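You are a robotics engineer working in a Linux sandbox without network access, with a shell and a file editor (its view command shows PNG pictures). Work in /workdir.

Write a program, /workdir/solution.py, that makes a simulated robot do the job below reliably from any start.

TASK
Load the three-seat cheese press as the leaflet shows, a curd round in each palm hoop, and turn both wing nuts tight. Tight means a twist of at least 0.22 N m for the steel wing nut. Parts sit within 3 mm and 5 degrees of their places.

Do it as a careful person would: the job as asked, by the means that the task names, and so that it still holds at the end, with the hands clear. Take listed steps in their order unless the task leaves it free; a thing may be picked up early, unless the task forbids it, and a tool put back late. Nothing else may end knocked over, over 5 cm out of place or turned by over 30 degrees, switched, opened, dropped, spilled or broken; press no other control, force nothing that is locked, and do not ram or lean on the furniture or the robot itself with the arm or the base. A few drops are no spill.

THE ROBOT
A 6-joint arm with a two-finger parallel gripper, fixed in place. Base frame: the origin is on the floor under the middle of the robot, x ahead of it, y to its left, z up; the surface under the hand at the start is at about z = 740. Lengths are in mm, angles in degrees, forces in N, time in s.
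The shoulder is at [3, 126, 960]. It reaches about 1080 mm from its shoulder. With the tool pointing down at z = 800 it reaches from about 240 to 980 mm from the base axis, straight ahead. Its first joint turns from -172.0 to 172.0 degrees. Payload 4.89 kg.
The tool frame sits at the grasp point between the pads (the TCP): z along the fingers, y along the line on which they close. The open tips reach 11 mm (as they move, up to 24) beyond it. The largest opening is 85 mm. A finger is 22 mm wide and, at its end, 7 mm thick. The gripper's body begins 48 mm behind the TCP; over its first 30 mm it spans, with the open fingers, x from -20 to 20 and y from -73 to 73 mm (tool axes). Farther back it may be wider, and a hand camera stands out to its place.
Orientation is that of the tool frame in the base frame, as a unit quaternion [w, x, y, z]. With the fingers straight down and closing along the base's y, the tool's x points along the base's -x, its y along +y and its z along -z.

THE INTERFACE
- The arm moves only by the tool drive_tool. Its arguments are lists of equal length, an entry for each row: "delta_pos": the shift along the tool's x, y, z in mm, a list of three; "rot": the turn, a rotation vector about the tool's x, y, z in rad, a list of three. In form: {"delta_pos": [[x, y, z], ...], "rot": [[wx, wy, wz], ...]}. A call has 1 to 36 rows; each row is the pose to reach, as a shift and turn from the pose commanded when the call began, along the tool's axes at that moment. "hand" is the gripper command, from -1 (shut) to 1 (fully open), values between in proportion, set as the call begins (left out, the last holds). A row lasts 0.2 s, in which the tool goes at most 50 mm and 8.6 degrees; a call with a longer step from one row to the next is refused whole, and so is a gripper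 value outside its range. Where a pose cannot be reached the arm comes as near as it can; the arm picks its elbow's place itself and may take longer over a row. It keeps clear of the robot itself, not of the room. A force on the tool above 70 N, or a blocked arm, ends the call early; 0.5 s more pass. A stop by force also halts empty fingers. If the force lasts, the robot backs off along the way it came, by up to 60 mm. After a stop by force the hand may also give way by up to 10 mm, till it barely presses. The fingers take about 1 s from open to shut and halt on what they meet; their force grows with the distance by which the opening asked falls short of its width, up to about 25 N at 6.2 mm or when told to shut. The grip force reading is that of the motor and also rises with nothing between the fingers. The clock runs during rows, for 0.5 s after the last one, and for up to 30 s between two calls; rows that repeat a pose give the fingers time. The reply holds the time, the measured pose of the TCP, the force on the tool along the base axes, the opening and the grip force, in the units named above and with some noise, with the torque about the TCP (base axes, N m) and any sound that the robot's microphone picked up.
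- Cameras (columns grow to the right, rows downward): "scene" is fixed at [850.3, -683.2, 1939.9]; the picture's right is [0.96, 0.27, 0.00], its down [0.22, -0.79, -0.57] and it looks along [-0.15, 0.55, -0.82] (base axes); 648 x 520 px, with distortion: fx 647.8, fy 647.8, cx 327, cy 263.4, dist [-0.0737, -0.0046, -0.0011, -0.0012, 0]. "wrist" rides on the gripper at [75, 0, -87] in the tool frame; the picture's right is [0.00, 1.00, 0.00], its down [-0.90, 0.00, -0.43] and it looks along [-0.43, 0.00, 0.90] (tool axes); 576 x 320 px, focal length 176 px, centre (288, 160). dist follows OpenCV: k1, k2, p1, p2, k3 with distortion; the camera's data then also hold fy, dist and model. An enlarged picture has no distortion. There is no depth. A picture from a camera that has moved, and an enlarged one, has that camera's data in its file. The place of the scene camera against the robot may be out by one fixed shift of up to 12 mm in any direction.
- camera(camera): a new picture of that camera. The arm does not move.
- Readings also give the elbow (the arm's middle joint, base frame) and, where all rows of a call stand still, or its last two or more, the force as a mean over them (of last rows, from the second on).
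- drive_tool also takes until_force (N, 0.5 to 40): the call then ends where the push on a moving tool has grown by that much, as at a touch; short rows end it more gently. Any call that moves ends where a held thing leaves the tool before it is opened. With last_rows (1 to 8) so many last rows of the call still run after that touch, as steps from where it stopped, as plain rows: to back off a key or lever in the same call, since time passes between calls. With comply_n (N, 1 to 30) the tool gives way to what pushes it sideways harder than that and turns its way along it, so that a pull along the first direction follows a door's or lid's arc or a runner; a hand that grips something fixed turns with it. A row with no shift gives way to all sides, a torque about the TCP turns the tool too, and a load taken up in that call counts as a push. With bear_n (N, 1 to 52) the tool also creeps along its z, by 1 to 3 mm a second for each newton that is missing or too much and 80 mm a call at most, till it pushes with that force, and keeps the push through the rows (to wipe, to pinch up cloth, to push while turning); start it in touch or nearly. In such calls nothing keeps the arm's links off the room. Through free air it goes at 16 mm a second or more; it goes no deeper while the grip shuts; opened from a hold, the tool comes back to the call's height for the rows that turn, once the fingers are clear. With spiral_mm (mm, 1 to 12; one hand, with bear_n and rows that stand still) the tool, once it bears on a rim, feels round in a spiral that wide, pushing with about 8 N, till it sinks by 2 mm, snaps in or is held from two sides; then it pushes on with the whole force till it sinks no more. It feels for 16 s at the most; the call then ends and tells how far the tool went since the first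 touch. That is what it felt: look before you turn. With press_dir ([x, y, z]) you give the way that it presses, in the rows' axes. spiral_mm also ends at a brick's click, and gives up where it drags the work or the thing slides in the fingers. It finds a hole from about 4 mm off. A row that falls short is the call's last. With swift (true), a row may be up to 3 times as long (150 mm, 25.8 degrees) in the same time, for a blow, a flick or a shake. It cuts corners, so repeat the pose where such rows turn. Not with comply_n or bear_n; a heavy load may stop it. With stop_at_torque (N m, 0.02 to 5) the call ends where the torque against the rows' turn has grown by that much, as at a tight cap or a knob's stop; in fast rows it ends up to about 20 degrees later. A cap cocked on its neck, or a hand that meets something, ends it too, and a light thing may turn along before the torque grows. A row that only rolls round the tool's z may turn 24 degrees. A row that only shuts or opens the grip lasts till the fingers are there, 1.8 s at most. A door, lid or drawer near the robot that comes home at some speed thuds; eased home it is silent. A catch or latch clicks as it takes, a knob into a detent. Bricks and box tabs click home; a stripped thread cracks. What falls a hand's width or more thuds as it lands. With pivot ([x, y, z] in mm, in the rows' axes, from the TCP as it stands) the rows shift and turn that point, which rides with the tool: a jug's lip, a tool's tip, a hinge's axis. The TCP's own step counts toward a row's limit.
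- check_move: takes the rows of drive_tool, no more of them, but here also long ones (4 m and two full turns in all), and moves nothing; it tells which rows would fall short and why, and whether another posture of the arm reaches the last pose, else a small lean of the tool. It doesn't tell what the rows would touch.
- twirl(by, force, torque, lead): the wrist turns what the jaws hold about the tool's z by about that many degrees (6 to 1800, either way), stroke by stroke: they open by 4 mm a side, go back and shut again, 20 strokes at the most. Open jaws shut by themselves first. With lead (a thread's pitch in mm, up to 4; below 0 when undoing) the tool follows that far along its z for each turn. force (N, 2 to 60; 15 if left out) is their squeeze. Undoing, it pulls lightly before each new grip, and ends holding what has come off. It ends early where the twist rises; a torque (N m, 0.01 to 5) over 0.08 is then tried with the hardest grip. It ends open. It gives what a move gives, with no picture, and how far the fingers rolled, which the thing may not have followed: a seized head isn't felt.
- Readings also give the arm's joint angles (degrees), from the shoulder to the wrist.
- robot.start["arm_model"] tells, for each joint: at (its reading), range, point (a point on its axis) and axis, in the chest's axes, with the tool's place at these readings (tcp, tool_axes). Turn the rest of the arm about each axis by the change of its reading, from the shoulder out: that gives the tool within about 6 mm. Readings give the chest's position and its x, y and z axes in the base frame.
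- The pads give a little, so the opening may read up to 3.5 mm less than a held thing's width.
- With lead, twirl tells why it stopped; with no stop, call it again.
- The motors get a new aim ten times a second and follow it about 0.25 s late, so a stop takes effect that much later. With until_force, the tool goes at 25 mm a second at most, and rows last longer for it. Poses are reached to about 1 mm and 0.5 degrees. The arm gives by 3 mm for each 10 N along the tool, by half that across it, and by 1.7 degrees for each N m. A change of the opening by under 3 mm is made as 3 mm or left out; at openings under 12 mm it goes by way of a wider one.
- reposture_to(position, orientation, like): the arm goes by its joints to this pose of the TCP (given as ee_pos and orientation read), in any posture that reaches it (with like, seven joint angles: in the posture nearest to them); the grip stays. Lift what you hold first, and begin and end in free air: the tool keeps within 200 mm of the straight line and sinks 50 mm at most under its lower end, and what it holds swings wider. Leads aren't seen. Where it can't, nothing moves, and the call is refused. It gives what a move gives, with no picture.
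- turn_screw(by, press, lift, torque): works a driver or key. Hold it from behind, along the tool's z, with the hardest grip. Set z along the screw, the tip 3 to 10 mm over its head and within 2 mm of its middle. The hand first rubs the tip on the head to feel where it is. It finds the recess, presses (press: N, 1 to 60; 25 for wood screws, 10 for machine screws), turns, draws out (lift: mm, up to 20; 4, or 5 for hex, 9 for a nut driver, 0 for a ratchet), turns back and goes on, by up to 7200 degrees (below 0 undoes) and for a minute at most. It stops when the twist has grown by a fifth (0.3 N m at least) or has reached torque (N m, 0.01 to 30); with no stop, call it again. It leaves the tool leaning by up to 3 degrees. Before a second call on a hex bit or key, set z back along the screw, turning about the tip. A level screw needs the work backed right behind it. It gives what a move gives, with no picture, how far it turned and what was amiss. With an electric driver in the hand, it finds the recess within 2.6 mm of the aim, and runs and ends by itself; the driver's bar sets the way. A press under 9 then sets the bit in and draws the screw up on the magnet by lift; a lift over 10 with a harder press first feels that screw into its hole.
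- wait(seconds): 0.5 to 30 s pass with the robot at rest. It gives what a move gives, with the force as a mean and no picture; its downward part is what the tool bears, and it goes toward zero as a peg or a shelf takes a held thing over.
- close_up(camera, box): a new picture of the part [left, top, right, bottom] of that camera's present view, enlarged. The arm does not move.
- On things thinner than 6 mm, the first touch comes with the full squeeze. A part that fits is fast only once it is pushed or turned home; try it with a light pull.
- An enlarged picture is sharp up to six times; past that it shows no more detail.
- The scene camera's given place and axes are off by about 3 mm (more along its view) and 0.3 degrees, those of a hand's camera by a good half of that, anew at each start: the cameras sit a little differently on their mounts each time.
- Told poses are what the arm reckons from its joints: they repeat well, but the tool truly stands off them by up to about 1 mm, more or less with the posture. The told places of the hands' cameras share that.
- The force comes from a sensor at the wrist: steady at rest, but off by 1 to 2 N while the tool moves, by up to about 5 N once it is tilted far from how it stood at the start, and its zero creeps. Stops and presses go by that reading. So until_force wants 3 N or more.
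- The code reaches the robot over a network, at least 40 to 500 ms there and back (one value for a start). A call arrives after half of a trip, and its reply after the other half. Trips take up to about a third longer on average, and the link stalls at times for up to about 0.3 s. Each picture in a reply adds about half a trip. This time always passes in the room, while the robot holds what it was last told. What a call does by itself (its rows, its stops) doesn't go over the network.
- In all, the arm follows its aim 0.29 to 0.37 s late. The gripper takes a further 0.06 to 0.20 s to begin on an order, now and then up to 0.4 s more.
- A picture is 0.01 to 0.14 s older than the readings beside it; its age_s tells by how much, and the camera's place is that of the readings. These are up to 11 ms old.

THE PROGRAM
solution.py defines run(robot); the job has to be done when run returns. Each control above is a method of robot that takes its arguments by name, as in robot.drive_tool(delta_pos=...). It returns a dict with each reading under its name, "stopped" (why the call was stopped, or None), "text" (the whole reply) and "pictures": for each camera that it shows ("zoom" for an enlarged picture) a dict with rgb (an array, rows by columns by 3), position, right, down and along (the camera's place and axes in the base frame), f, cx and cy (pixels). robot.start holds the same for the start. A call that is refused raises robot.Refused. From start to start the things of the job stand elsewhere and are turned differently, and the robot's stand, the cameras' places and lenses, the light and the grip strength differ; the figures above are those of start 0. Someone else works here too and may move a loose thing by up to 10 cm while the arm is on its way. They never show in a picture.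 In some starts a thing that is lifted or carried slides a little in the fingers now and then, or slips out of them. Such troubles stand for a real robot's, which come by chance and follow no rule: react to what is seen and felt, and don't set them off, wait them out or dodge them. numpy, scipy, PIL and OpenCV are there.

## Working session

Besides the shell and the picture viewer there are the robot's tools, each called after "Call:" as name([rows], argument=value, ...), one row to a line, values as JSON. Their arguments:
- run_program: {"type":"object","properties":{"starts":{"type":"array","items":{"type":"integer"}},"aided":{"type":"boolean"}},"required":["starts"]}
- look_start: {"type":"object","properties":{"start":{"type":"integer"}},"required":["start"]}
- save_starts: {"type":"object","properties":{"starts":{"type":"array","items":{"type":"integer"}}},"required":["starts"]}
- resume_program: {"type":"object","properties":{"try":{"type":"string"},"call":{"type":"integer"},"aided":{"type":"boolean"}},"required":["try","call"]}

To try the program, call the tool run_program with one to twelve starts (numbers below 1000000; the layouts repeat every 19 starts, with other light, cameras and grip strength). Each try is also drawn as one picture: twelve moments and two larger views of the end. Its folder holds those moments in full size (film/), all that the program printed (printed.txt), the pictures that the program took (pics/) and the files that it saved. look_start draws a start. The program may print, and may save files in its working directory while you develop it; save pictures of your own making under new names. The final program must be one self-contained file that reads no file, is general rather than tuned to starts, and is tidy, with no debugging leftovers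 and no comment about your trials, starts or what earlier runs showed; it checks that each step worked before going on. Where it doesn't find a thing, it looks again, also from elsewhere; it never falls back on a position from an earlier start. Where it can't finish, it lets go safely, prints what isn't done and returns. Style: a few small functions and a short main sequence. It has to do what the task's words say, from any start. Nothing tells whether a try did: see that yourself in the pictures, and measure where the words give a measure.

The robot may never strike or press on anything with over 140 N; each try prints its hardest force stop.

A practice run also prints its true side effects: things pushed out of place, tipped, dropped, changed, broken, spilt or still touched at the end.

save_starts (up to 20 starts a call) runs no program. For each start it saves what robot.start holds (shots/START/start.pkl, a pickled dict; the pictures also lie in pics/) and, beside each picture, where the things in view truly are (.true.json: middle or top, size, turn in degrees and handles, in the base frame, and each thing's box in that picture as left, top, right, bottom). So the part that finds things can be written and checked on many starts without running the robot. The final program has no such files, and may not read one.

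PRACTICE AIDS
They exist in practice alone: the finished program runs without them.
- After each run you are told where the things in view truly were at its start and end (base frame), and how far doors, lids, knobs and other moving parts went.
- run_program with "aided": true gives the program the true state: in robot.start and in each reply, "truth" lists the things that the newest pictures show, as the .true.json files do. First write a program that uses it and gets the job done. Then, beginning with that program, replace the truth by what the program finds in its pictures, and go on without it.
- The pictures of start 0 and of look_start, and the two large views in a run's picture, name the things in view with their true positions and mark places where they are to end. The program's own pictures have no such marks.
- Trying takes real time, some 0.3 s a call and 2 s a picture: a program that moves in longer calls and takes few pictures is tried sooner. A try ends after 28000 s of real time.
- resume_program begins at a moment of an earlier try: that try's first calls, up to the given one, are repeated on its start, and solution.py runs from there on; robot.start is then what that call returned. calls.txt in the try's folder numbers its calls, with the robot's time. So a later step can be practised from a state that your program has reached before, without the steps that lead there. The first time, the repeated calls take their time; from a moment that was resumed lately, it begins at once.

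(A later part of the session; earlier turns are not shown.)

```bash
cd /workdir && cat src/g_job.py
```

```text
# ---------------------------------------------------------------- handling

class Grip(NamedTuple):
    width: float     # in the fingers
    tips: float      # height of the fingertips over the part's base
    floor: float     # least height of their lowest corner
    across: float    # width when the part lies on its side
    spot: float      # where along its axis it is taken then


class Grasp(NamedTuple):
    part: Part
    base: np.ndarray    # the part's pose, with the end that is to be uppermost
    pose: np.ndarray    # the tool's pose
    width: float
    slant: float        # the angle between their axes


GRIPS = {
    'hoop': Grip(59, 22, 2, 59, 32),
    'curd': Grip(50, 18, 13, 50, 25),
    'follower': Grip(26, 18, 16, 51, 17),
    'beam': Grip(32, 4, 2, 20, 10),
    'collar': Grip(26, 2.5, 1.5, 26, 17),
    'nut': Grip(4.5, 15, 15, 46, 19.5),
}


def grasps(part):
    """The ways to take a part. Hoops, curds and collars are alike at both ends."""
    grip, tilt = GRIPS[part.name], tilt_of(part.pose)
    bases = [part.pose if tilt > 5 else shift(*part.pose[:3, 3]) @ spin('z', heading(part.pose[:, 0]))]
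    if part.lying and part.name in ('hoop', 'curd', 'collar'):
        bases.append(part.pose @ shift(z=part.kind.height) @ spin('x', 180))
    wing = 12 * (part.name == 'nut' and not part.lying)    # leaning fingers would pass between a nut's wings
    for base in bases:
        frame, (width, tips, floor) = base, grip[:3]
        if part.lying:
            spot = moved(base, (0, 0, grip.spot))
            frame = shift(*spot[:2], max(spot[2] - 13, part.bottom + 1.5)) @ spin('z', heading(base[:, 2]))
            if part.kind.slab:
                frame = shift(*spot[:2], spot[2] + 6) @ spin('z', heading(base[:, 0]))
            width, tips, floor = grip.across, 0, 0
        elif not part.kind.oblong:
            frame = base @ spin('z', heading(base[2]))
        for yaw in (0, 180) if part.kind.oblong or 5 < tilt < 175 else range(0, 360, 15):
            for lean in (0, 10, -10, 20, -20, 32, -32, 45, -45):
                edge = 11 * lean / 45
                lift = max(tips, floor + (11 - abs(edge)) * abs(np.sin(np.radians(lean))))
                pose = (frame @ spin('z', yaw) @ shift(-wing * np.sign(lean), 0, lift) @ attitude(0, lean)
                        @ shift(-edge, 0, -tip(width)))
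                yield Grasp(part, base, pose, width, tilt_of(inverse(base) @ pose @ DOWN))


class Hand:
    """Picks parts up, stands them upright and puts them down."""

    def __init__(self, bench):
        self.bench, self.arm, self.strength, self.tried, self.doubted = bench, bench.arm, 30.0, [], False

    def cost(self, way):
        """What speaks against a grasp: its slant, the way there, and having been tried before."""
        arm = self.arm
        slant = (7 + way.slant / 20 + max(way.slant - 45, 0) / 4) * (way.slant > 3)
        travel = np.linalg.norm(turn_between(arm.pose, way.pose)) / 4 + apart(way.pose, arm.pose) / 300
        repeats = sum(np.abs((pose - way.pose)[:3] * (20, 20, 20, 1)).max() < 5 for pose in self.tried)
        return slant + travel + abs(arm.winding(way.pose)) / 120 + 3 * repeats

    def choose(self, parts):
        """The grasp with the most room for its cost, and the opening to come with."""
        arm, options = self.arm, []
        for part in parts:
            ways = [way for way in grasps(part) if arm.works_at(way.pose)]
            costs = [self.cost(way) for way in ways]
            for play, aside, enough in ((16, 0, 10), (8, 0, 6), (8, 2, 2), (8, -2, 2)) if ways else ():
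                shifted = [way._replace(pose=way.pose @ shift(y=aside)) for way in ways]
                rooms = self.bench.room([way.pose for way in shifted], ways[0].width + play, part)
                options += [(min(room, enough) + 3 * min(room, 0) - cost, way, way.width + play)
                            for room, cost, way in zip(rooms, costs, shifted)]
        if not options:
            raise Trouble(f'a {parts[0].name} is out of reach')
        _, way, opening = max(options, key=lambda option: option[0])
        merit, room = _, self.bench.room([way.pose], opening, way.part)[0]  #dbg
        say('  grasp', way.part.name, np.round(way.pose[:3, 3]), 'merit', round(merit, 1), 'room', round(room), 'slant', round(way.slant), 'roll', round(arm.posture(way.pose)[5]), 'opening', opening)  #dbg
        return way, opening

    def sight(self, name):
        """Goes over a loose part and looks at it, searching for it if it has gone. Returns the part."""
        for _ in range(6):
            way, opening = self.choose([part for part in self.bench.named(name) if not part.loaded])
            was = way.part.middle
            self.bench.hover(was, heading(way.pose[:, 1]) - 90, opening=opening)
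            if not self.bench.look(way.part, 24):
                return self.bench.search(way.part)
            if apart(was, way.part.middle) < 15:
                return way.part
        raise Trouble(f'a {name} is not to be found')

    def skim(self, way, opening):
        """Feels for the table, and sets the fingertips so that they just clear it as they close."""
        growth = (tip(opening) - tip(way.width)) * way.pose[2, 2]
        self.arm.lower(raised(way.pose, -growth - 7), way.pose[2, 3] - np.arange(0, 11, 3))
        say('  skim touched', round(self.arm.pose[2, 3] - way.pose[2, 3] + growth, 1))  #dbg
        self.arm.go(at_height(way.pose, self.arm.pose[2, 3] + growth + 0.3))

    def pinch(self):
        """Closes on a curd just enough to hold it, by less the stronger the gripper is."""
        for squeeze in (45, 58):
            self.arm.grip(54)
            self.arm.grip(48.7 - squeeze / self.strength)
            if self.arm.reply['grip_force'] > 2:
                return

    def above(self, pose, by, opening, part):
        """A pose at least so far above another, and higher if that gives the hand room."""
        poses = [raised(pose, by + more) for more in range(0, 91, 15)]
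        return poses[np.argmax(self.bench.room(poses, opening, part) > 3)]

    def roomiest(self, poses, opening, part):
        """Of the tool's poses, the one with the most room for its turn and lean."""
        turns = [np.linalg.norm(turn_between(self.arm.pose, pose)) + tilt_of(pose @ DOWN) / 10 for pose in poses]
        return poses[np.argmax(np.minimum(self.bench.room(poses, opening, part), 8) - turns)]

    def confirm(self, part):
        """Takes a last look at a part from just above; one that has been found afresh is not doubted again."""
        self.doubted = not self.doubted and not self.bench.shows(part)
        if self.doubted:
            raise Mishap(f'a {part.name} is no longer where it was')

    def descend(self, pose, opening, part):
        """Comes down round a part, feeling for anything in the way."""
        arm, top = self.arm, part.top - moved(pose, hand_points(opening)[0])[:, 2].min() + pose[2, 3]
        over = self.above(pose, max(top + 14 - pose[2, 3], 45), opening, part)
        self.bench.travel(over, opening, max(arm.pose[2, 3], over[2, 3]))
        self.confirm(part)
        self.tried.append(pose)
        if arm.lower(pose, [top, pose[2, 3]]) and arm.pose[2, 3] > pose[2, 3] + 2:
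            raise Mishap(f'the fingers met something beside a {part.name}')

    def take(self, way, opening):
        """Grips a part, and notes how it sits in the fingers."""
        arm, part = self.arm, way.part
        self.descend(way.pose, opening, part)
        if part.name == 'nut' and part.lying:
            self.skim(way, opening)
        if part.name == 'curd':
            self.pinch()
        else:
            arm.grip(0)
            self.strength = arm.reply['grip_force']
        if abs(arm.opening - way.width) > 4 or arm.reply['grip_force'] < 0.7:
            raise Mishap(f'the fingers missed a {part.name}')
        hold = inverse(arm.pose) @ way.base
        hold[1, 3] -= Part(part.name, hold).middle[1, 3]
        arm.held = part, hold if way.slant > 3 else shift(*hold[:3, 3]) @ DOWN

    def extract(self, part):
        """Grips a small part from any side that has room, however it then sits, and lays it in the open."""
        arm, middle = self.arm, part.middle[:3, 3]
        opening = min(2 * np.linalg.norm((part.points - middle)[:, :2], axis=1).max() + 8, 85)
        spot = shift(*middle[:2], max(middle[2] - 13, part.bottom + 3))
        poses = [raised(spot, abs(lean) / 5) @ attitude(yaw, lean) @ shift(aside, 0, -tip(0))
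                 for lean in (0, 15, -15, 30, -30) for yaw in range(0, 360, 15) for aside in (0, 4, -4)]
        poses = [pose for pose in poses if arm.works_at(pose)]
        if not poses:
            raise Trouble(f'a {part.name} is out of reach')
        pose = self.roomiest(poses, opening, part)
        say('  extract', part.name, 'room', np.round(self.bench.room([pose], opening, part)), 'lean', round(tilt_of(pose @ DOWN)), 'opening', round(opening))  #dbg
        self.descend(pose, opening, part)
        arm.grip(0)
        say('  extract width', arm.opening)  #dbg
        if arm.opening < 2:
            raise Mishap(f'the fingers missed a {part.name}')
        arm.held = part, shift(z=tip(0) + 12) @ DOWN
        self.set_aside()

    def drag(self, way, opening):
        """Presses on the beam and draws it to where there is room to grip it."""
        arm, bench, part, plumb = self.arm, self.bench, way.part, next(grasps(way.part)).pose
        crest = part.points[part.points[:, 2] > part.top - 1].mean(0)
        steps = np.vstack([ring(far, 0)[::2] for far in (20, 40, 60)])
        rooms = np.maximum(*(bench.room([shift(*step) @ plumb @ spin('z', turn) for step in steps], opening, part)
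                             for turn in (0, 180)))
        rooms = np.minimum(rooms, bench.chart.read(bench.chart.bare, crest + steps) - 30)
        slide = shift(*steps[np.argmax(np.minimum(rooms, 15) - np.linalg.norm(steps, axis=1) / 8)])
        poses = [shift(*crest) @ attitude(yaw, lean) @ shift(z=-tip(0))
                 for lean in (0, 25, -25) for yaw in range(0, 360, 15)]
        poses = [pose for pose in poses if arm.works_at(pose) and arm.works_at(slide @ pose)]
        if poses and rooms.max() > 4:
            pose = self.roomiest(poses, 0, part)
            say('  drag', np.round(slide[:3, 3]), 'room', np.round(bench.room([pose], 0, part)), 'lean', round(tilt_of(pose @ DOWN)))  #dbg
            bench.travel(self.above(pose, 20, 0, part), 1)
            arm.lower(raised(pose, -14), [pose[2, 3]])
            pressed = raised(arm.pose, -2)
            arm.drive([pressed] * 2 + arm.line(pressed, slide @ pressed, 4))
            part.pose = slide @ part.pose
            arm.rise()

    def fetch(self, name):
        """Ends with a part of this kind square in the fingers."""
        for attempt in range(6):
            way, opening = self.choose([self.sight(name)])
            cramped = attempt < 3 and self.bench.room([way.pose], opening, way.part)[0] < 1
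            if cramped and name == 'beam':
                self.drag(way, opening)
            elif way.part.askew or cramped and name != 'curd' and (way.part.lying or name == 'nut'):
                self.extract(way.part)
            else:
                self.take(way, opening)
                if way.slant <= 3:
                    return
                self.set_aside()
        raise Mishap(f'a {name} does not stand upright')

    def release(self):
        self.arm.let_go()
        self.arm.grip(min(self.arm.opening + 16, 85))

    def resting(self):
        """The tool's pose that lays the held part over the origin: upright, or at the least tilt that it keeps."""
        part, hold = self.arm.held
        lean = np.degrees(np.arctan2(-hold[0, 2], -hold[2, 2]))
        if abs(lean) > 80:
            lean -= np.sign(lean) * min((tilt for tilt in part.kind.tilts if tilt >= abs(lean) - 45), default=0)
        pose = attitude(0, np.clip(lean, -45, 45))
        if abs(hold[1, 2]) > 0.7:    # the beam on its edge is leant past its balance, so that it settles flat
            pose = spin('x', -46 * np.sign(hold[2, 1])) @ inverse(hold)
        held, fingers = Part(part.name, pose @ hold), moved(pose, hand_points(self.arm.opening)[0])
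        return shift(*-held.middle[:2, 3], -min(held.bottom, fingers[:, 2].min() - 1)) @ pose

    def free_place(self):
        """The tool's pose that lays the held part in the open, where it is easy to take again."""
        arm, bench, (part, hold), rest = self.arm, self.bench, self.arm.held, self.resting()
        again = min(grasps(Part(part.name, rest @ hold)), key=lambda way: way.slant).pose
        spots = box(*(np.arange(-360, 361, 30),) * 2, (0,)) + at_height(arm.pose @ hold, TABLE)[:3, 3]
        gaps = [other.gap(spots) for other in bench.beside(part)] + [bench.chart.read(bench.chart.bare, spots) - 45]
        merits = np.minimum(np.min(gaps, 0), 65) - np.linalg.norm(spots - arm.pose[:3, 3], axis=1) / 15
        options = []
        for k in np.argsort(-merits):
            for yaw in range(0, 360, 30):
                down, retake = (shift(*spots[k]) @ spin('z', yaw) @ pose for pose in (rest, again))
                if arm.works_at(down, 15) and arm.works_at(retake, 25):
                    room = min(*bench.room([down, retake], arm.opening + 16, part),
                               *bench.room([down], arm.opening, part, hold), 15)
                    options.append((merits[k] + 5 * room - 4 * np.linalg.norm(turn_between(arm.pose, down)), down))
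            if len(options) > 150:
                break
        if not options:
            raise Trouble(f'there is no free place for a {part.name}')
        return max(options, key=lambda option: option[0])[1]

    def set_aside(self):
        arm, bench, pose = self.arm, self.bench, self.free_place()
        hold, merit = arm.held[1], 0  #dbg
        say('  aside', np.round((pose @ hold)[:3, 3]), 'tilt', round(tilt_of(pose @ hold)), 'merit', round(merit))  #dbg
        bench.travel(raised(pose, 20))
        arm.lower(raised(pose, -4), [pose[2, 3]])
        self.release()
        arm.go(arm.pose @ shift(z=-20))
        arm.rise()

    def recover(self):
        """Ends with the hand empty and raised."""
        for _ in range(3):
            with suppress(Mishap):
                if self.arm.held:
                    self.set_aside()
                else:
                    self.release()
                    self.arm.rise()
                return
        raise Trouble('the hand does not come free')


# ---------------------------------------------------------------- the job

class Slot(NamedTuple):
    name: str
    along: float      # place along the bed
    rim: float        # height of the part's base where it enters,
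    release: float    # where it is let go,
    rest: float       # and where it ends
    under: str        # what it is put on or in


SLOTS = [*(Slot('hoop', seat, 28, 21, 21, 'seat') for seat in SEATS),
         *(Slot('curd', seat, 65, 49, 21, 'hoop') for seat in SEATS),
         *(Slot('follower', seat, 65, 51, 51, 'hoop') for seat in SEATS),
         Slot('beam', 0, STUD_TOP, 87, 87, 'follower'),
         *(Slot('collar', stud, STUD_TOP, 107, 107, 'stud') for stud in STUDS),
         *(Slot('nut', stud, STUD_TOP, 126.4, 125.5, 'collar') for stud in STUDS)]
CENTRED = 2.5               # how far off a part may sit where no stud guides it
PITCH = 1.25                # of the studs' thread
SEATED = 119.5              # height of a tight nut's base
WOUND = 170.0               # how far the last joint turns either way
SNUG, TIGHT = 0.12, 0.45    # twists; the second is twice what is asked, to allow for the sensor


class Press:
    """Loads the press and tightens it."""

    def __init__(self, bench):
        self.bench, self.arm, self.hand, self.filled = bench, bench.arm, Hand(bench), {}

    def place(self, slot, height):
        return self.bench.bed.pose @ shift(slot.along, 0, height)

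    def goal(self, slot, turn):
        return self.place(slot, slot.release) @ spin('z', turn) @ inverse(self.arm.held[1])

    def go_beside(self, slot):
        """Carries the held part to the side of the bed, next to its slot. Returns the turn it has there."""
        arm, bench, (part, hold) = self.arm, self.bench, self.arm.held
        turns, opening, options = (0, 180), arm.opening, []
        if slot.name == 'nut':
            turns = [WOUND - 22 - arm.winding(self.goal(slot, 0))]
        for turn in turns:
            goal = self.goal(slot, turn)
            for side in (-100, 100):
                gate = shift(*bench.bed.pose[:2, 1] * side, max(slot.rim + 12, 58) - slot.release) @ goal
                if arm.reaches(goal) and arm.reaches(gate):
                    room = min(*bench.room([goal], opening + 16, part), *bench.room([gate], opening, part, hold))
                    cost, route = bench.plan(gate)
                    options.append((cost + 3 * max(10 - room, 0) ** 2 + len(route) / 4, turn, gate))
        if not options:
            raise Trouble('the bed is out of reach')
        _, turn, gate = min(options, key=lambda option: option[0])
        bench.travel(gate)
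        return turn

    def approach(self, slot):
        """Brings the held part next to its slot and looks at both. Returns the turn it is to have."""
        turn = self.go_beside(slot)
        height = next((other.rest for other in SLOTS if other.name == slot.under), 0)
        if not self.bench.shows(Part(slot.under, self.place(slot, height))):
            self.bench.find_bed()
            turn = self.go_beside(slot)
        self.bench.look_in_hand()
        return turn

    def insert(self, slot, turn):
        """Lowers the held part into its slot, feeling for the way in if it stops short."""
        arm, limit = self.arm, max((slot.rim - slot.release) / 3, 2.3)
        for _ in range(3):
            goal = self.goal(slot, turn)
            over = raised(goal, max(slot.rim + 12, 58) - slot.release)
            arm.drive(arm.line(arm.pose, over, 25) + [over])
            arm.lower(raised(goal, -3 * (slot.name != 'curd')), [goal[2, 3], goal[2, 3] + slot.rim - slot.release])
            if arm.pose[2, 3] - goal[2, 3] > limit and slot.name != 'curd':
                arm.drive([arm.pose] * 3, bear_n=6, spiral_mm=4)
            say('  placed', slot.name, 'high', round(arm.pose[2, 3] - goal[2, 3], 1))  #dbg
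            if arm.pose[2, 3] - goal[2, 3] < limit + 5 * (slot.name == 'nut'):
                return
            arm.rise()
            self.bench.look_at_bed(0)
            self.bench.look_in_hand()
        raise Mishap(f'a {slot.name} does not go into its place')

    def put(self, slot):
        """Fetches a part and brings it into its slot; a nut is given its first turn."""
        self.hand.fetch(slot.name)
        self.insert(slot, self.approach(slot))
        if slot.name == 'nut':
            self.arm.roll(self.arm.winding() + WOUND, 15, bear_n=3, stop_at_torque=SNUG)

    def centre(self, slot, part):
        """Shifts a part to the middle of its seat; a curd is pushed there with the wall of its hoop."""
        arm, seat = self.arm, self.place(slot, slot.rest)
        handle = min(self.bench.named(slot.name.replace('curd', 'hoop')), key=lambda other: apart(other.pose, seat))
        self.hand.take(*self.hand.choose([handle]))
        arm.let_go()
        home = shift(*(seat - handle.pose)[:2, 3]) @ arm.pose
        arm.drive([shift(*(seat - part.pose)[:2, 3] * 1.4 / apart(seat, part.pose), 0.7) @ home] * 4 + [home] * 2)
        handle.pose = seat

    def occupant(self, slot):
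        """The part that is newly seen to sit in a slot, or None."""
        bench = self.bench
        for part in bench.named(slot.name):
            if not part.loaded and apart(part.pose, self.place(slot, 0)) < 30:
                local = inverse(bench.bed.pose) @ part.pose
                if not bench.look_at_bed(0):
                    bench.find_bed()
                    bench.hover(self.place(slot, 0), heading(bench.bed.pose[:, 0]))
                seen = bench.seated(slot.name, self.place(slot, slot.rest))
                part.pose = bench.bed.pose @ local if seen is None else seen
                if seen is not None:
                    return part
        return None

    def load(self, slot):
        """Fills a slot, starting afresh after a mishap."""
        part = None
        for _ in range(10):
            try:
                if part:
                    self.centre(slot, part)
                else:
                    self.put(slot)
                self.hand.release()
                self.arm.rise()
            except Mishap as mishap:
                print('Trying again:', mishap)
                say('  MISHAP', mishap)  #dbg
                self.hand.recover()
            part = self.occupant(slot)
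            if part and (slot.rim == STUD_TOP or apart(part.pose, self.place(slot, 0)) < CENTRED):
                part.loaded, self.filled[slot] = True, part
                return
        raise Trouble(f'a {slot.name} is not in its place')

    def seize(self, nut):
        """Takes a nut on its stud by the boss, with the wings between the fingers and the wrist wound back."""
        arm, bench, reach = self.arm, self.bench, shift(z=4 + tip(17)) @ DOWN
        over = raised(nut.pose @ reach, 40)
        bench.travel(over @ spin('z', arm.winding(over) - np.clip(arm.winding(), -WOUND, WOUND)), 34, over[2, 3])
        seen = bench.seated('nut', nut.pose)
        if seen is None:
            raise Mishap('a nut is not seen on its stud')
        nut.pose, aligned = seen, arm.winding(seen @ reach)
        roll = min(WOUND, WOUND + 22 - (WOUND + 22 - aligned) % 180)
        arm.roll(arm.winding() - roll)
        pose = seen @ reach @ spin('z', aligned - roll)
        if arm.lower(pose, [pose[2, 3] + 21, pose[2, 3]]) and arm.pose[2, 3] > pose[2, 3] + 2:
            raise Mishap('the fingers met the top of a nut')
        arm.grip(0)
        if abs(arm.opening - 17) > 4:
            raise Mishap('the fingers missed a nut')

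    def run_down(self, height):
        """Turns the hand as far as the wrist goes, slowly near the seat; tells whether the nut came snug."""
        near = height < SEATED + 1.5
        return self.arm.roll(self.arm.winding() + WOUND, 5 if near else 15, stop_at_torque=SNUG) and near

    def twist(self, _):
        """Turns the hand in small steps, reading the twist at rest; tells whether the nut came tight."""
        arm, zero = self.arm, self.arm.reply['wrist_torque'][2]
        while arm.winding() > 3 - WOUND:
            arm.drive([arm.pose @ spin('z', 2.5)] * 2)
            twist = arm.reply['wrist_torque'][2] - zero
            if twist > TIGHT:
                print(f'A nut is tight at {twist:.2f} N m.')
                return True
        return False

    def stroke(self, slot, turn):
        """Takes a nut, turns it and lets it go. Returns what the turn tells, or False after a mishap."""
        arm, nut = self.arm, self.filled[slot]
        try:
            self.seize(nut)
            start = arm.winding()
            done = turn(nut.pose[2, 3] - TABLE)
            turned = start - arm.winding()
            nut.pose = at_height(nut.pose, max(nut.pose[2, 3] - PITCH * turned / 360, TABLE + SEATED))
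            say('  stroke turned', round(turned), 'done', done, 'height', round(nut.pose[2, 3] - TABLE, 1))  #dbg
            self.hand.release()
            arm.go(raised(arm.pose, 40))
            return done
        except Mishap as mishap:
            print('Trying again:', mishap)
            say('  MISHAP', mishap)  #dbg
            self.hand.recover()
            self.bench.find_bed()
            self.bench.hover(nut.pose, heading(self.bench.bed.pose[:, 0]))
            if self.bench.seated('nut', nut.pose) is None:
                self.filled.pop(slot).loaded = False
                self.load(slot)
            return False

    def tighten(self, slots):
        """Runs the nuts down by turns, so that the beam stays level, then tightens them, the later one first."""
        snug = []
        for _ in range(30):
            slot = max((slot for slot in slots if slot not in snug), key=lambda slot: self.filled[slot].pose[2, 3])
            if self.stroke(slot, self.run_down):
                snug.insert(0, slot)
            if len(snug) == len(slots):
                break
        else:
            raise Trouble('a nut does not run down its stud')
        for slot in snug:
            if not any(self.stroke(slot, self.twist) for _ in range(5)):
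                raise Trouble('a nut does not come tight')


def run(robot):
    np.set_printoptions(suppress=True)  #dbg
    bench = Bench(Arm(robot))
    press = Press(bench)
    try:
        bench.survey()
        for slot in SLOTS:
            press.load(slot)
        press.tighten(SLOTS[-2:])
        bench.arm.rise(CRUISE + 120)
        print('The press is loaded and both nuts are tight.')
    except (Trouble, Mishap) as trouble:
        undone = [slot.name for slot in SLOTS if slot not in press.filled] + ['tightening']
        print(f'Stopped: {trouble}. Not done:', ', '.join(undone))
        with suppress(Trouble):
            press.hand.recover()
    finally:  #dbg
        dump()  #dbg
```

```bash
cd /workdir && cat src/c_plan.py src/d_fit.py
```

```text
# ---------------------------------------------------------------- the parts

def ring(radius, z, x=0.0):
    angles = np.arange(40) * np.pi / 20
    return np.column_stack([x + radius * np.cos(angles), radius * np.sin(angles), np.full(40, z)])


def box(xs, ys, zs):
    return np.stack(np.meshgrid(xs, ys, zs), -1).reshape(-1, 3).astype(float)


def drum(radius, low, high, bevel):
    return np.vstack([ring(radius - bevel, low), ring(radius, low + bevel),
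                      ring(radius, high - bevel), ring(radius - bevel, high)])


def plank(x, y, high, bevel):
    return np.vstack([box((bevel - x, x - bevel), (bevel - y, y - bevel), (0, high)),
                      box((-x, x), (-y, y), (bevel, high - bevel))])


WING = np.array([(x, y, z) for x, z in ((10.4, 1.4), (22, 13), (23, 20.7), (19, 25), (13, 23), (6.6, 13))
                 for y in (-2.1, 2.1)])
PETAL = [(2, 0, 21), (11.6, -3.2, 21), (23, 0, 21), (11.6, 3.2, 21)]
PETALS = [moved(spin('z', turn), PETAL) for turn in range(0, 360, 60)]
# the convex pieces of each shape; seat and stud are details of the bed, and face is the top of a curd
SOLIDS = {
    'bed': [plank(152, 55, 28, 1)],
    'seat': [ring(32.5, 28)],
    'stud': [drum(4, 107, STUD_TOP, 0.5)],
    'beam': [plank(150, 16, 20, 0.4)],
    'board': [plank(105, 40, 10, 0.5)],
    'follower': [drum(25.5, 0, 14, 1), drum(12.5, 13, 36, 1)],
    'hoop': [drum(29.6, 0, 43.6, 1.5)],
    'curd': [drum(25, 0, 29.8, 3.6)],
    'face': [ring(21.9, 30)],
    'collar': [drum(12.9, 0, 11.5, 1.1)],
    'nut': [np.vstack([ring(10, 0), ring(7.5, 13)]), WING, WING * (-1, 1, 1)],
}
# further edges that show from above
MARKS = {
    'bed': [moved(shift(seat), petal) for seat in SEATS for petal in PETALS],
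    'seat': PETALS,
    'hoop': [ring(27.5, 43.2)],
    'beam': [ring(5.5, 19, stud) for stud in STUDS * 2],    # twice, to weigh against its long edges
    'curd': SOLIDS['face'],
    'follower': [ring(12.2, 35.6)],
    'collar': [ring(5.9, 11.8), ring(12.6, 11)],
    'nut': [ring(4.1, 13), ring(7.5, 13)],
}


class Kind(NamedTuple):
    count: int
    half: tuple      # half sizes of the footprint, before it is rounded out
    round: float
    height: float
    tint: tuple      # colour against the table, as log ratios of red and blue to green
    tilts: tuple     # those in which it can rest, the usual one first

    @property
    def oblong(self):
        return self.half[0] > 0

    @property
    def slab(self):
        return self.half[1] > 0


KINDS = {
    'bed': Kind(1, (152, 55), 0, 28, (0.40, -0.35), (0,)),
    'seat': Kind(0, (0, 0), 32.5, 28, (0.40, -0.35), (0,)),
    'stud': Kind(0, (0, 0), 4, STUD_TOP, (0.13, -0.10), (0,)),
    'beam': Kind(1, (150, 16), 0, 20, (0.43, -0.19), (0, 90)),
    'board': Kind(1, (105, 40), 0, 10, (0.14, -0.13), (0,)),
    'follower': Kind(3, (0, 0), 25.5, 36, (0.33, -0.37), (0, 20, 90, 120, 180)),
    'hoop': Kind(3, (0, 0), 29.5, 44, (0.23, -0.35), (0, 20, 90)),
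    'curd': Kind(3, (0, 0), 25, 30, (0.16, -0.18), (0, 20, 35, 90)),
    'face': Kind(0, (0, 0), 22, 30, (0.16, -0.18), (0,)),
    'collar': Kind(2, (0, 0), 13, 12, (0.32, -0.53), (0, 25, 90)),
    'nut': Kind(2, (13, 0), 10, 25, (0.13, -0.10), (103, 0)),
}
# tilt and roll of a nut that stands on the edge of a wing or leans on something
ASKEW = [(51, 65), (51, -65), (95, 45), (95, -45)]


def rests(name, tilts, levels=(0,), yaws=None):
    """The poses in which a part can rest at these levels, with its middle over the origin."""
    poses = []
    for tilt, roll in [(tilt, 0) for tilt in tilts] + ASKEW * (name == 'nut' and len(tilts) > 1):
        pose = spin('XZ', (tilt, roll)) @ shift(z=-KINDS[name].height / 2)
        pose = raised(pose, TABLE - moved(pose, np.vstack(SOLIDS[name]))[:, 2].min())
        if yaws is not None:
            turns = yaws
        elif tilt % 180:
            turns = range(0, 360, 45 if tilt < 45 else 15)
        else:
            turns = range(0, 180, 10) if KINDS[name].oblong else (0,)
        poses += [raised(spin('z', turn) @ pose, level) for level in levels for turn in turns]
    return poses


def tumbles(levels):
    """Poses of a nut turned every way, a little over these levels."""
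    turns = [spin('ZXZ', angles) for angles in box(range(0, 360, 20), range(30, 170, 20), range(-80, 91, 20))]
    return [shift(z=TABLE + level + 15) @ turn @ shift(z=-12.5) for level in levels for turn in turns]


@dataclass(eq=False)
class Part:
    """A thing and its pose: origin in the middle of its base, z along its axis."""
    name: str
    pose: np.ndarray
    loaded: bool = False

    @property
    def kind(self):
        return KINDS[self.name]

    @property
    def lying(self):
        return tilt_of(self.pose) > 45

    @property
    def askew(self):
        tilt = tilt_of(self.pose)
        return self.name == 'nut' and (abs(self.pose[2, 0]) > 0.3 or min(tilt, abs(tilt - 103)) > 25)

    @property
    def middle(self):
        return self.pose @ shift(z=self.kind.height / 2)

    @property
    def points(self):
        return moved(self.pose, np.vstack(SOLIDS[self.name]))

    @property
    def top(self):
        return self.points[:, 2].max()

    @property
    def bottom(self):
        return self.points[:, 2].min()

    @property
    def shell(self):
        """Points that leave no wide gaps round the part's lower edge."""
        x, y = self.kind.half
        return moved(self.pose, box(np.linspace(-x, x, 21), (-y, y), (0,))) if y else self.points[::3]

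    def overlaps(self, other):
        return self.name == other.name and np.linalg.norm((self.middle - other.middle)[:3, 3]) < 20

    def gap(self, points):
        """Distance of points from the upright prism round the part; a follower has its knob, the bed its studs."""
        middle = self.middle
        local = moved(inverse(shift(*middle[:3, 3]) @ spin('z', heading(middle[:, 0]))), points)
        out = np.abs(local[..., :2]) - self.kind.half
        beside = np.linalg.norm(np.maximum(out, 0), axis=-1) + np.minimum(out.max(-1), 0) - self.kind.round
        gap = np.maximum(beside, points[..., 2] - self.top)
        if self.name == 'follower' and tilt_of(self.pose) < 5:
            gap = np.maximum(gap, np.minimum(beside + 13, points[..., 2] - self.pose[2, 3] - 14))
        if self.name == 'bed':
            stud = np.hypot(np.abs(local[..., 0]) - STUDS[1], local[..., 1]) - 10
            gap = np.minimum(gap, np.maximum(stud, points[..., 2] - TABLE - STUD_TOP))
        return gap


def hand_points(opening):
    """Points on the outside of the fingers, and of the hand behind them, in the tool frame."""
    end, pad = tip(opening), opening / 2
    fingers = [(x, side * (pad + y), end - back) for x in (-11, 0, 11) for side in (-1, 1)
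               for y, back in ((0, 0), (7, 0), (12, 11), (12, 22), (22, 37))]
    body = [(x, y, z) for x, z in ((-20, -48), (20, -48), (-25, -80), (25, -80))
            for y in np.linspace(-1, 1, 9) * (63 + opening / 8)]
    body += [(x, y, z) for x in (-67, -45, 60, 80, 97) for y in (-20, 0, 20) for z in (-82, -120)]
    body += [(r * np.cos(a), r * np.sin(a), z) for r, z in ((42, -95), (45, -160), (62, -215), (62, -290))
             for a in np.arange(12) * np.pi / 6]
    return np.array(fingers), np.array(body)

# ---------------------------------------------------------------- fitting shapes to pictures

FAINT = 0.015    # the weakest gradient that counts as an edge


def hand_solids(opening):
    """The convex pieces of the hand that block the wrist camera's view."""
    end, pad = tip(opening), opening / 2
    finger = [box((-12, 12), (pad - 0.5, pad + 9), (end - 38, end + 0.5)),
              np.vstack([box((-8, 8), (pad + 6, pad + 12), (end - 12,)),
                         box((-20, 20), (pad + 4, pad + 28), (end - 40,)),
                         box((-20, 20), (15, 76), (-50, -78))])]
    return finger + [solid * (1, -1, 1) for solid in finger] + [box((-37, 37), (-30, 30), (-52, -78))]


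class View:
    """A picture of the wrist camera, with the means to hold shapes against it."""

    def __init__(self, picture, eye):
        self.eye, self.opening = eye, eye.arm.opening
        self.told = camera_pose(picture)
        self.tool = self.told @ inverse(eye.mount)
        self.f, self.centre = picture['f'], np.array([picture['cx'], picture['cy']]) - 0.5
        light = np.log(picture['rgb'].astype(np.float32) + 10)
        self.image = np.dstack([light[..., 0] - light[..., 1], light[..., 2] - light[..., 1], light[..., 1]])
        self.open = np.zeros(light.shape[:2], np.float32)
        self.open[2:-2, 2:-2] = 1
        for solid in hand_solids(self.opening):
            self.hide(moved(self.tool, solid))
        self.cache = {}

    @property
    def camera(self):
        return self.told @ self.eye.error

    def project(self, points):
        camera = self.camera
        local = (points - camera[:3, 3]) @ camera[:3, :3]
        return self.centre + self.f * local[..., :2] / np.maximum(local[..., 2:], 10)

    def scale(self, pose):
        """Pixels to a millimetre at a pose."""
        return self.f / max((inverse(self.told) @ pose)[2, 3], 10)

    def hide(self, solid):
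        cv2.fillConvexPoly(self.open, cv2.convexHull(self.project(solid).astype(np.int32)), 0)

    @staticmethod
    def sample(image, pixels):
        pixels = np.atleast_3d(pixels.astype(np.float32).T).T if pixels.ndim < 3 else pixels.astype(np.float32)
        return cv2.remap(image, pixels, None, cv2.INTER_LINEAR)

    def edges(self, blur):
        """Colour gradients as strength and doubled direction."""
        blur = max(round(blur * 2) / 2, 0.8)
        if blur not in self.cache:
            smooth = cv2.GaussianBlur(self.image * np.float32([2, 2, 1]), (0, 0), blur)
            dy, dx = (slope * blur for slope in np.gradient(smooth, axis=(0, 1)))
            self.cache[blur] = np.dstack([(dx * dx + dy * dy).sum(2), (dx * dx - dy * dy).sum(2), (2 * dx * dy).sum(2)])
        return self.cache[blur]

    def grain(self, blur):
        """Edge directions, about 1 long on any clear edge, and where the picture is open."""
        key = 'grain', max(round(blur * 2) / 2, 0.8)
        if key not in self.cache:
            edges = self.edges(blur)
            near = cv2.GaussianBlur(edges[..., 0], (0, 0), 1.5 * key[1])
            weight = self.open / (0.5 * edges[..., 0] + near * 0.8 + FAINT ** 2)
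            self.cache[key] = np.dstack([edges[..., 1] * weight, edges[..., 2] * weight, self.open])
        return self.cache[key]

    def tint(self, name):
        """How well each pixel has the colour of a part."""
        if name not in self.cache:
            self.cache[name] = likeness(cv2.blur(self.image, (3, 3)) - self.eye.ground, name) * self.open
        return self.cache[name]

    def outline(self, name, pose, count, marks=True):
        """A shape's edge points in its own frame, their normals in the picture, and how many are outer ones."""
        loops = []
        for solid in SOLIDS[name]:
            pixels = self.project(moved(pose, solid)).astype(np.float32)
            loops.append(solid[cv2.convexHull(pixels, returnPoints=False)[:, 0]])
        solids = len(loops)
        sight = self.told[:3, 3] - pose[:3, 3]
        if marks and sight @ pose[:3, 2] > 0.5 * np.linalg.norm(sight):
            loops += MARKS.get(name, [])
        loops = [np.vstack([loop, loop[:1]]) for loop in loops]
        drawn = [self.project(moved(pose, loop)) for loop in loops]
        sides = [np.diff(line, axis=0) for line in drawn]
        runs = [np.r_[0, np.cumsum(np.hypot(*side.T) + 1e-9)] for side in sides]
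        pitch = sum(run[-1] for run in runs) / count
        points, normals = [], []
        for k, (loop, side, run) in enumerate(zip(loops, sides, runs)):
            at = np.arange(pitch * (k * 0.618 % 1), run[-1] - 1e-6, pitch)
            i = np.searchsorted(run, at, 'right') - 1
            length = (run[i + 1] - run[i])[:, None]
            share = (at - run[i])[:, None] / length
            pixels, keep = drawn[k][i] + share * side[i], np.ones(len(at), bool)
            for other in range(solids) if k < solids else ():
                if other != k:
                    offset = pixels[:, None] - drawn[other][:-1]
                    keep &= (sides[other][:, 0] * offset[..., 1] < sides[other][:, 1] * offset[..., 0]).any(1)
            points.append((loop[i] + share * (loop[i + 1] - loop[i]))[keep])
            normals.append((side[i][:, ::-1] * (1, -1) / length)[keep])
        return np.vstack(points), np.vstack(normals), sum(map(len, points[:solids]))

    def trace(self, name, pose, reach, marks=True):
        """Model points, their normals, and the pixels of the best edges within reach."""
        points, normals, _ = self.outline(name, pose, 320 if name in ('bed', 'beam') else 140, marks)
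        pixels = self.project(moved(pose, points))
        shown = self.sample(self.open, pixels)[0] > 0.99
        points, normals, pixels = points[shown], normals[shown], pixels[shown]
        if len(points) < 8:
            return points[:0], normals[:0], pixels[:0]
        span = max(reach * self.scale(pose), 2.5)
        steps = np.linspace(-span, span, 2 * int(span * 2) + 1)
        edges = self.sample(self.edges(span / 8), pixels[:, None] + steps[:, None] * normals[:, None])
        cosine, sine = doubled(normals)
        across = edges[..., 1] * cosine[:, None] + edges[..., 2] * sine[:, None]
        strength = np.sqrt(np.maximum(across, 0))
        peak = (strength >= ndimage.maximum_filter1d(strength, 3, axis=1)) & (across > 0.6 * edges[..., 0])
        peak[:, [0, -1]] = False
        merit = peak * strength * np.exp(-(steps / span) ** 2)
        best = merit.argmax(1)
        rows = np.arange(len(best))
        around = strength[rows[:, None], np.clip(best[:, None] + (-1, 0, 1), 0, len(steps) - 1)]
        vertex = 0.5 * (around[:, 0] - around[:, 2]) / np.minimum(around @ (1, -2, 1), -1e-9)
        found = merit[rows, best] > FAINT / 2
        hits = pixels + (steps[best] + np.clip(vertex, -0.5, 0.5) * (steps[1] - steps[0]))[:, None] * normals
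        return points[found], normals[found], hits[found]

    def misses(self, pose, traced):
        """How far the traced points of a shape in this pose lie from their edges, in mm."""
        points, normals, hits = traced
        return ((self.project(moved(pose, points)) - hits) * normals).sum(1) / self.scale(pose)


def doubled(normals):
    """Cosine and sine of twice the angle of each normal."""
    return normals[:, 0] ** 2 - normals[:, 1] ** 2, 2 * normals.prod(1)


def likeness(colours, name):
    """From 0 to 1, how near colours are to that of a part."""
    tint = np.float32(KINDS[name].tint)
    depth = np.clip(colours[..., :2] @ tint / (tint @ tint), 0.95, 1.3)
    spread = 0.06 + 0.16 * np.hypot(*tint)
    return np.exp(-np.square(colours[..., :2] - depth[..., None] * tint).sum(-1) / spread ** 2)


def camera_pose(picture):
    pose, axes = shift(*picture['position']), np.column_stack([picture['right'], picture['down'], picture['along']])
    pose[:3, :3] = Rotation.from_matrix(axes).as_matrix()
    return pose


def nudge(values):
    """The small pose made of three shifts and three turns."""
    pose = shift(*values[:3])
    pose[:3, :3] = Rotation.from_rotvec(values[3:], degrees=True).as_matrix()
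    return pose


def match(views, name, poses, reach, step=2.0):
    """Slides each pose over the table, scoring its outline's edges and the colour within. Returns scores and poses."""
    grid = np.arange(-(reach // step), reach // step + 1) * step
    slides = box(grid, grid, (0,))
    results = []
    for pose in poses:
        edges = colour = shown = 0.0
        for view in views:
            points, normals, outer = view.outline(name, pose, 72, name != 'bed')
            pixels, scale = view.project(moved(pose, points) + slides[:, None]), view.scale(pose)
            grain = view.sample(view.grain(0.5 * step * scale), pixels)
            cosine, sine = doubled(normals)
            edges += (grain[..., 0] @ cosine + grain[..., 1] @ sine) / len(points)
            colour += view.sample(view.tint(name), (pixels - 2.5 * scale * normals)[:, :outer:2]).mean(1)
            shown += grain[..., 2].mean(1)
        shown = np.maximum(shown + 0.1, 0.7)
        scores = edges / shown * np.minimum(0.25 + 1.25 * colour / shown, 1)
        results.append((scores.max(), shift(*slides[scores.argmax()]) @ pose))
    return results


def solve(misses, play, start, scale):
    """Robust Gauss-Newton; play is how far each value is expected to stray from 0."""
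    values, free = np.array(start, float), np.flatnonzero(play)
    for _ in range(3):
        miss = misses(values)
        slopes = np.column_stack([(misses(values + 0.01 * np.eye(len(play))[k]) - miss) / 0.01 for k in free])
        weight = 1 / (scale ** 2 + miss ** 2) / 4
        prior = 1 / np.square(play)[free]
        values[free] -= np.linalg.solve((slopes.T * weight) @ slopes + np.diag(prior),
                                        (slopes.T * weight) @ miss + prior * values[free])
    return values


def fit(views, name, pose, play, reaches=(3, 2, 1.2), axes=np.eye(4), marks=True):
    """Pulls a pose onto the edges. Play is along and about the axes."""
    frame = axes.copy()
    frame[:3, 3] = moved(pose, (0, 0, KINDS[name].height / 2))
    local, values = inverse(frame) @ pose, np.zeros(6)

    def misses(trial):
        placed = frame @ nudge(trial) @ local
        return np.concatenate([view.misses(placed, traced) for view, traced in zip(views, traces)])

    for reach in reaches:
        traces = [view.trace(name, frame @ nudge(values) @ local, reach, marks) for view in views]
        values = solve(misses, np.array(play, float), values, reach / 4)
    return frame @ nudge(values) @ local


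def calibrate(eye, views, pose):
    """Finds how the wrist camera really sits, from pictures of the bed from all sides. Returns the bed's pose."""
    values = np.zeros(12)

    def misses(trial):
        eye.error = nudge(trial[6:])
        return np.concatenate([view.misses(pose @ nudge(trial[:6]), traced) for view, traced in zip(views, traces)])

    turned = [pose @ spin('z', turn) for turn in range(-3, 4)]
    poses = [max(match([view], 'bed', turned, 24, 3), key=lambda result: result[0])[1] for view in views]
    for reach in (12, 12, 9, 7, 5, 3, 2, 2, 1.5, 1.2):
        traces = [view.trace('bed', seen, reach, reach <= 2) for view, seen in zip(views, poses)]
        values = solve(misses, np.array([20, 20, 0, 0, 0, 5, 4, 4, 6, 0.5, 0.5, 0.5]), values, reach / 4)
        eye.error, poses = nudge(values[6:]), [pose @ nudge(values[:6])] * len(views)
    return poses[0]
```

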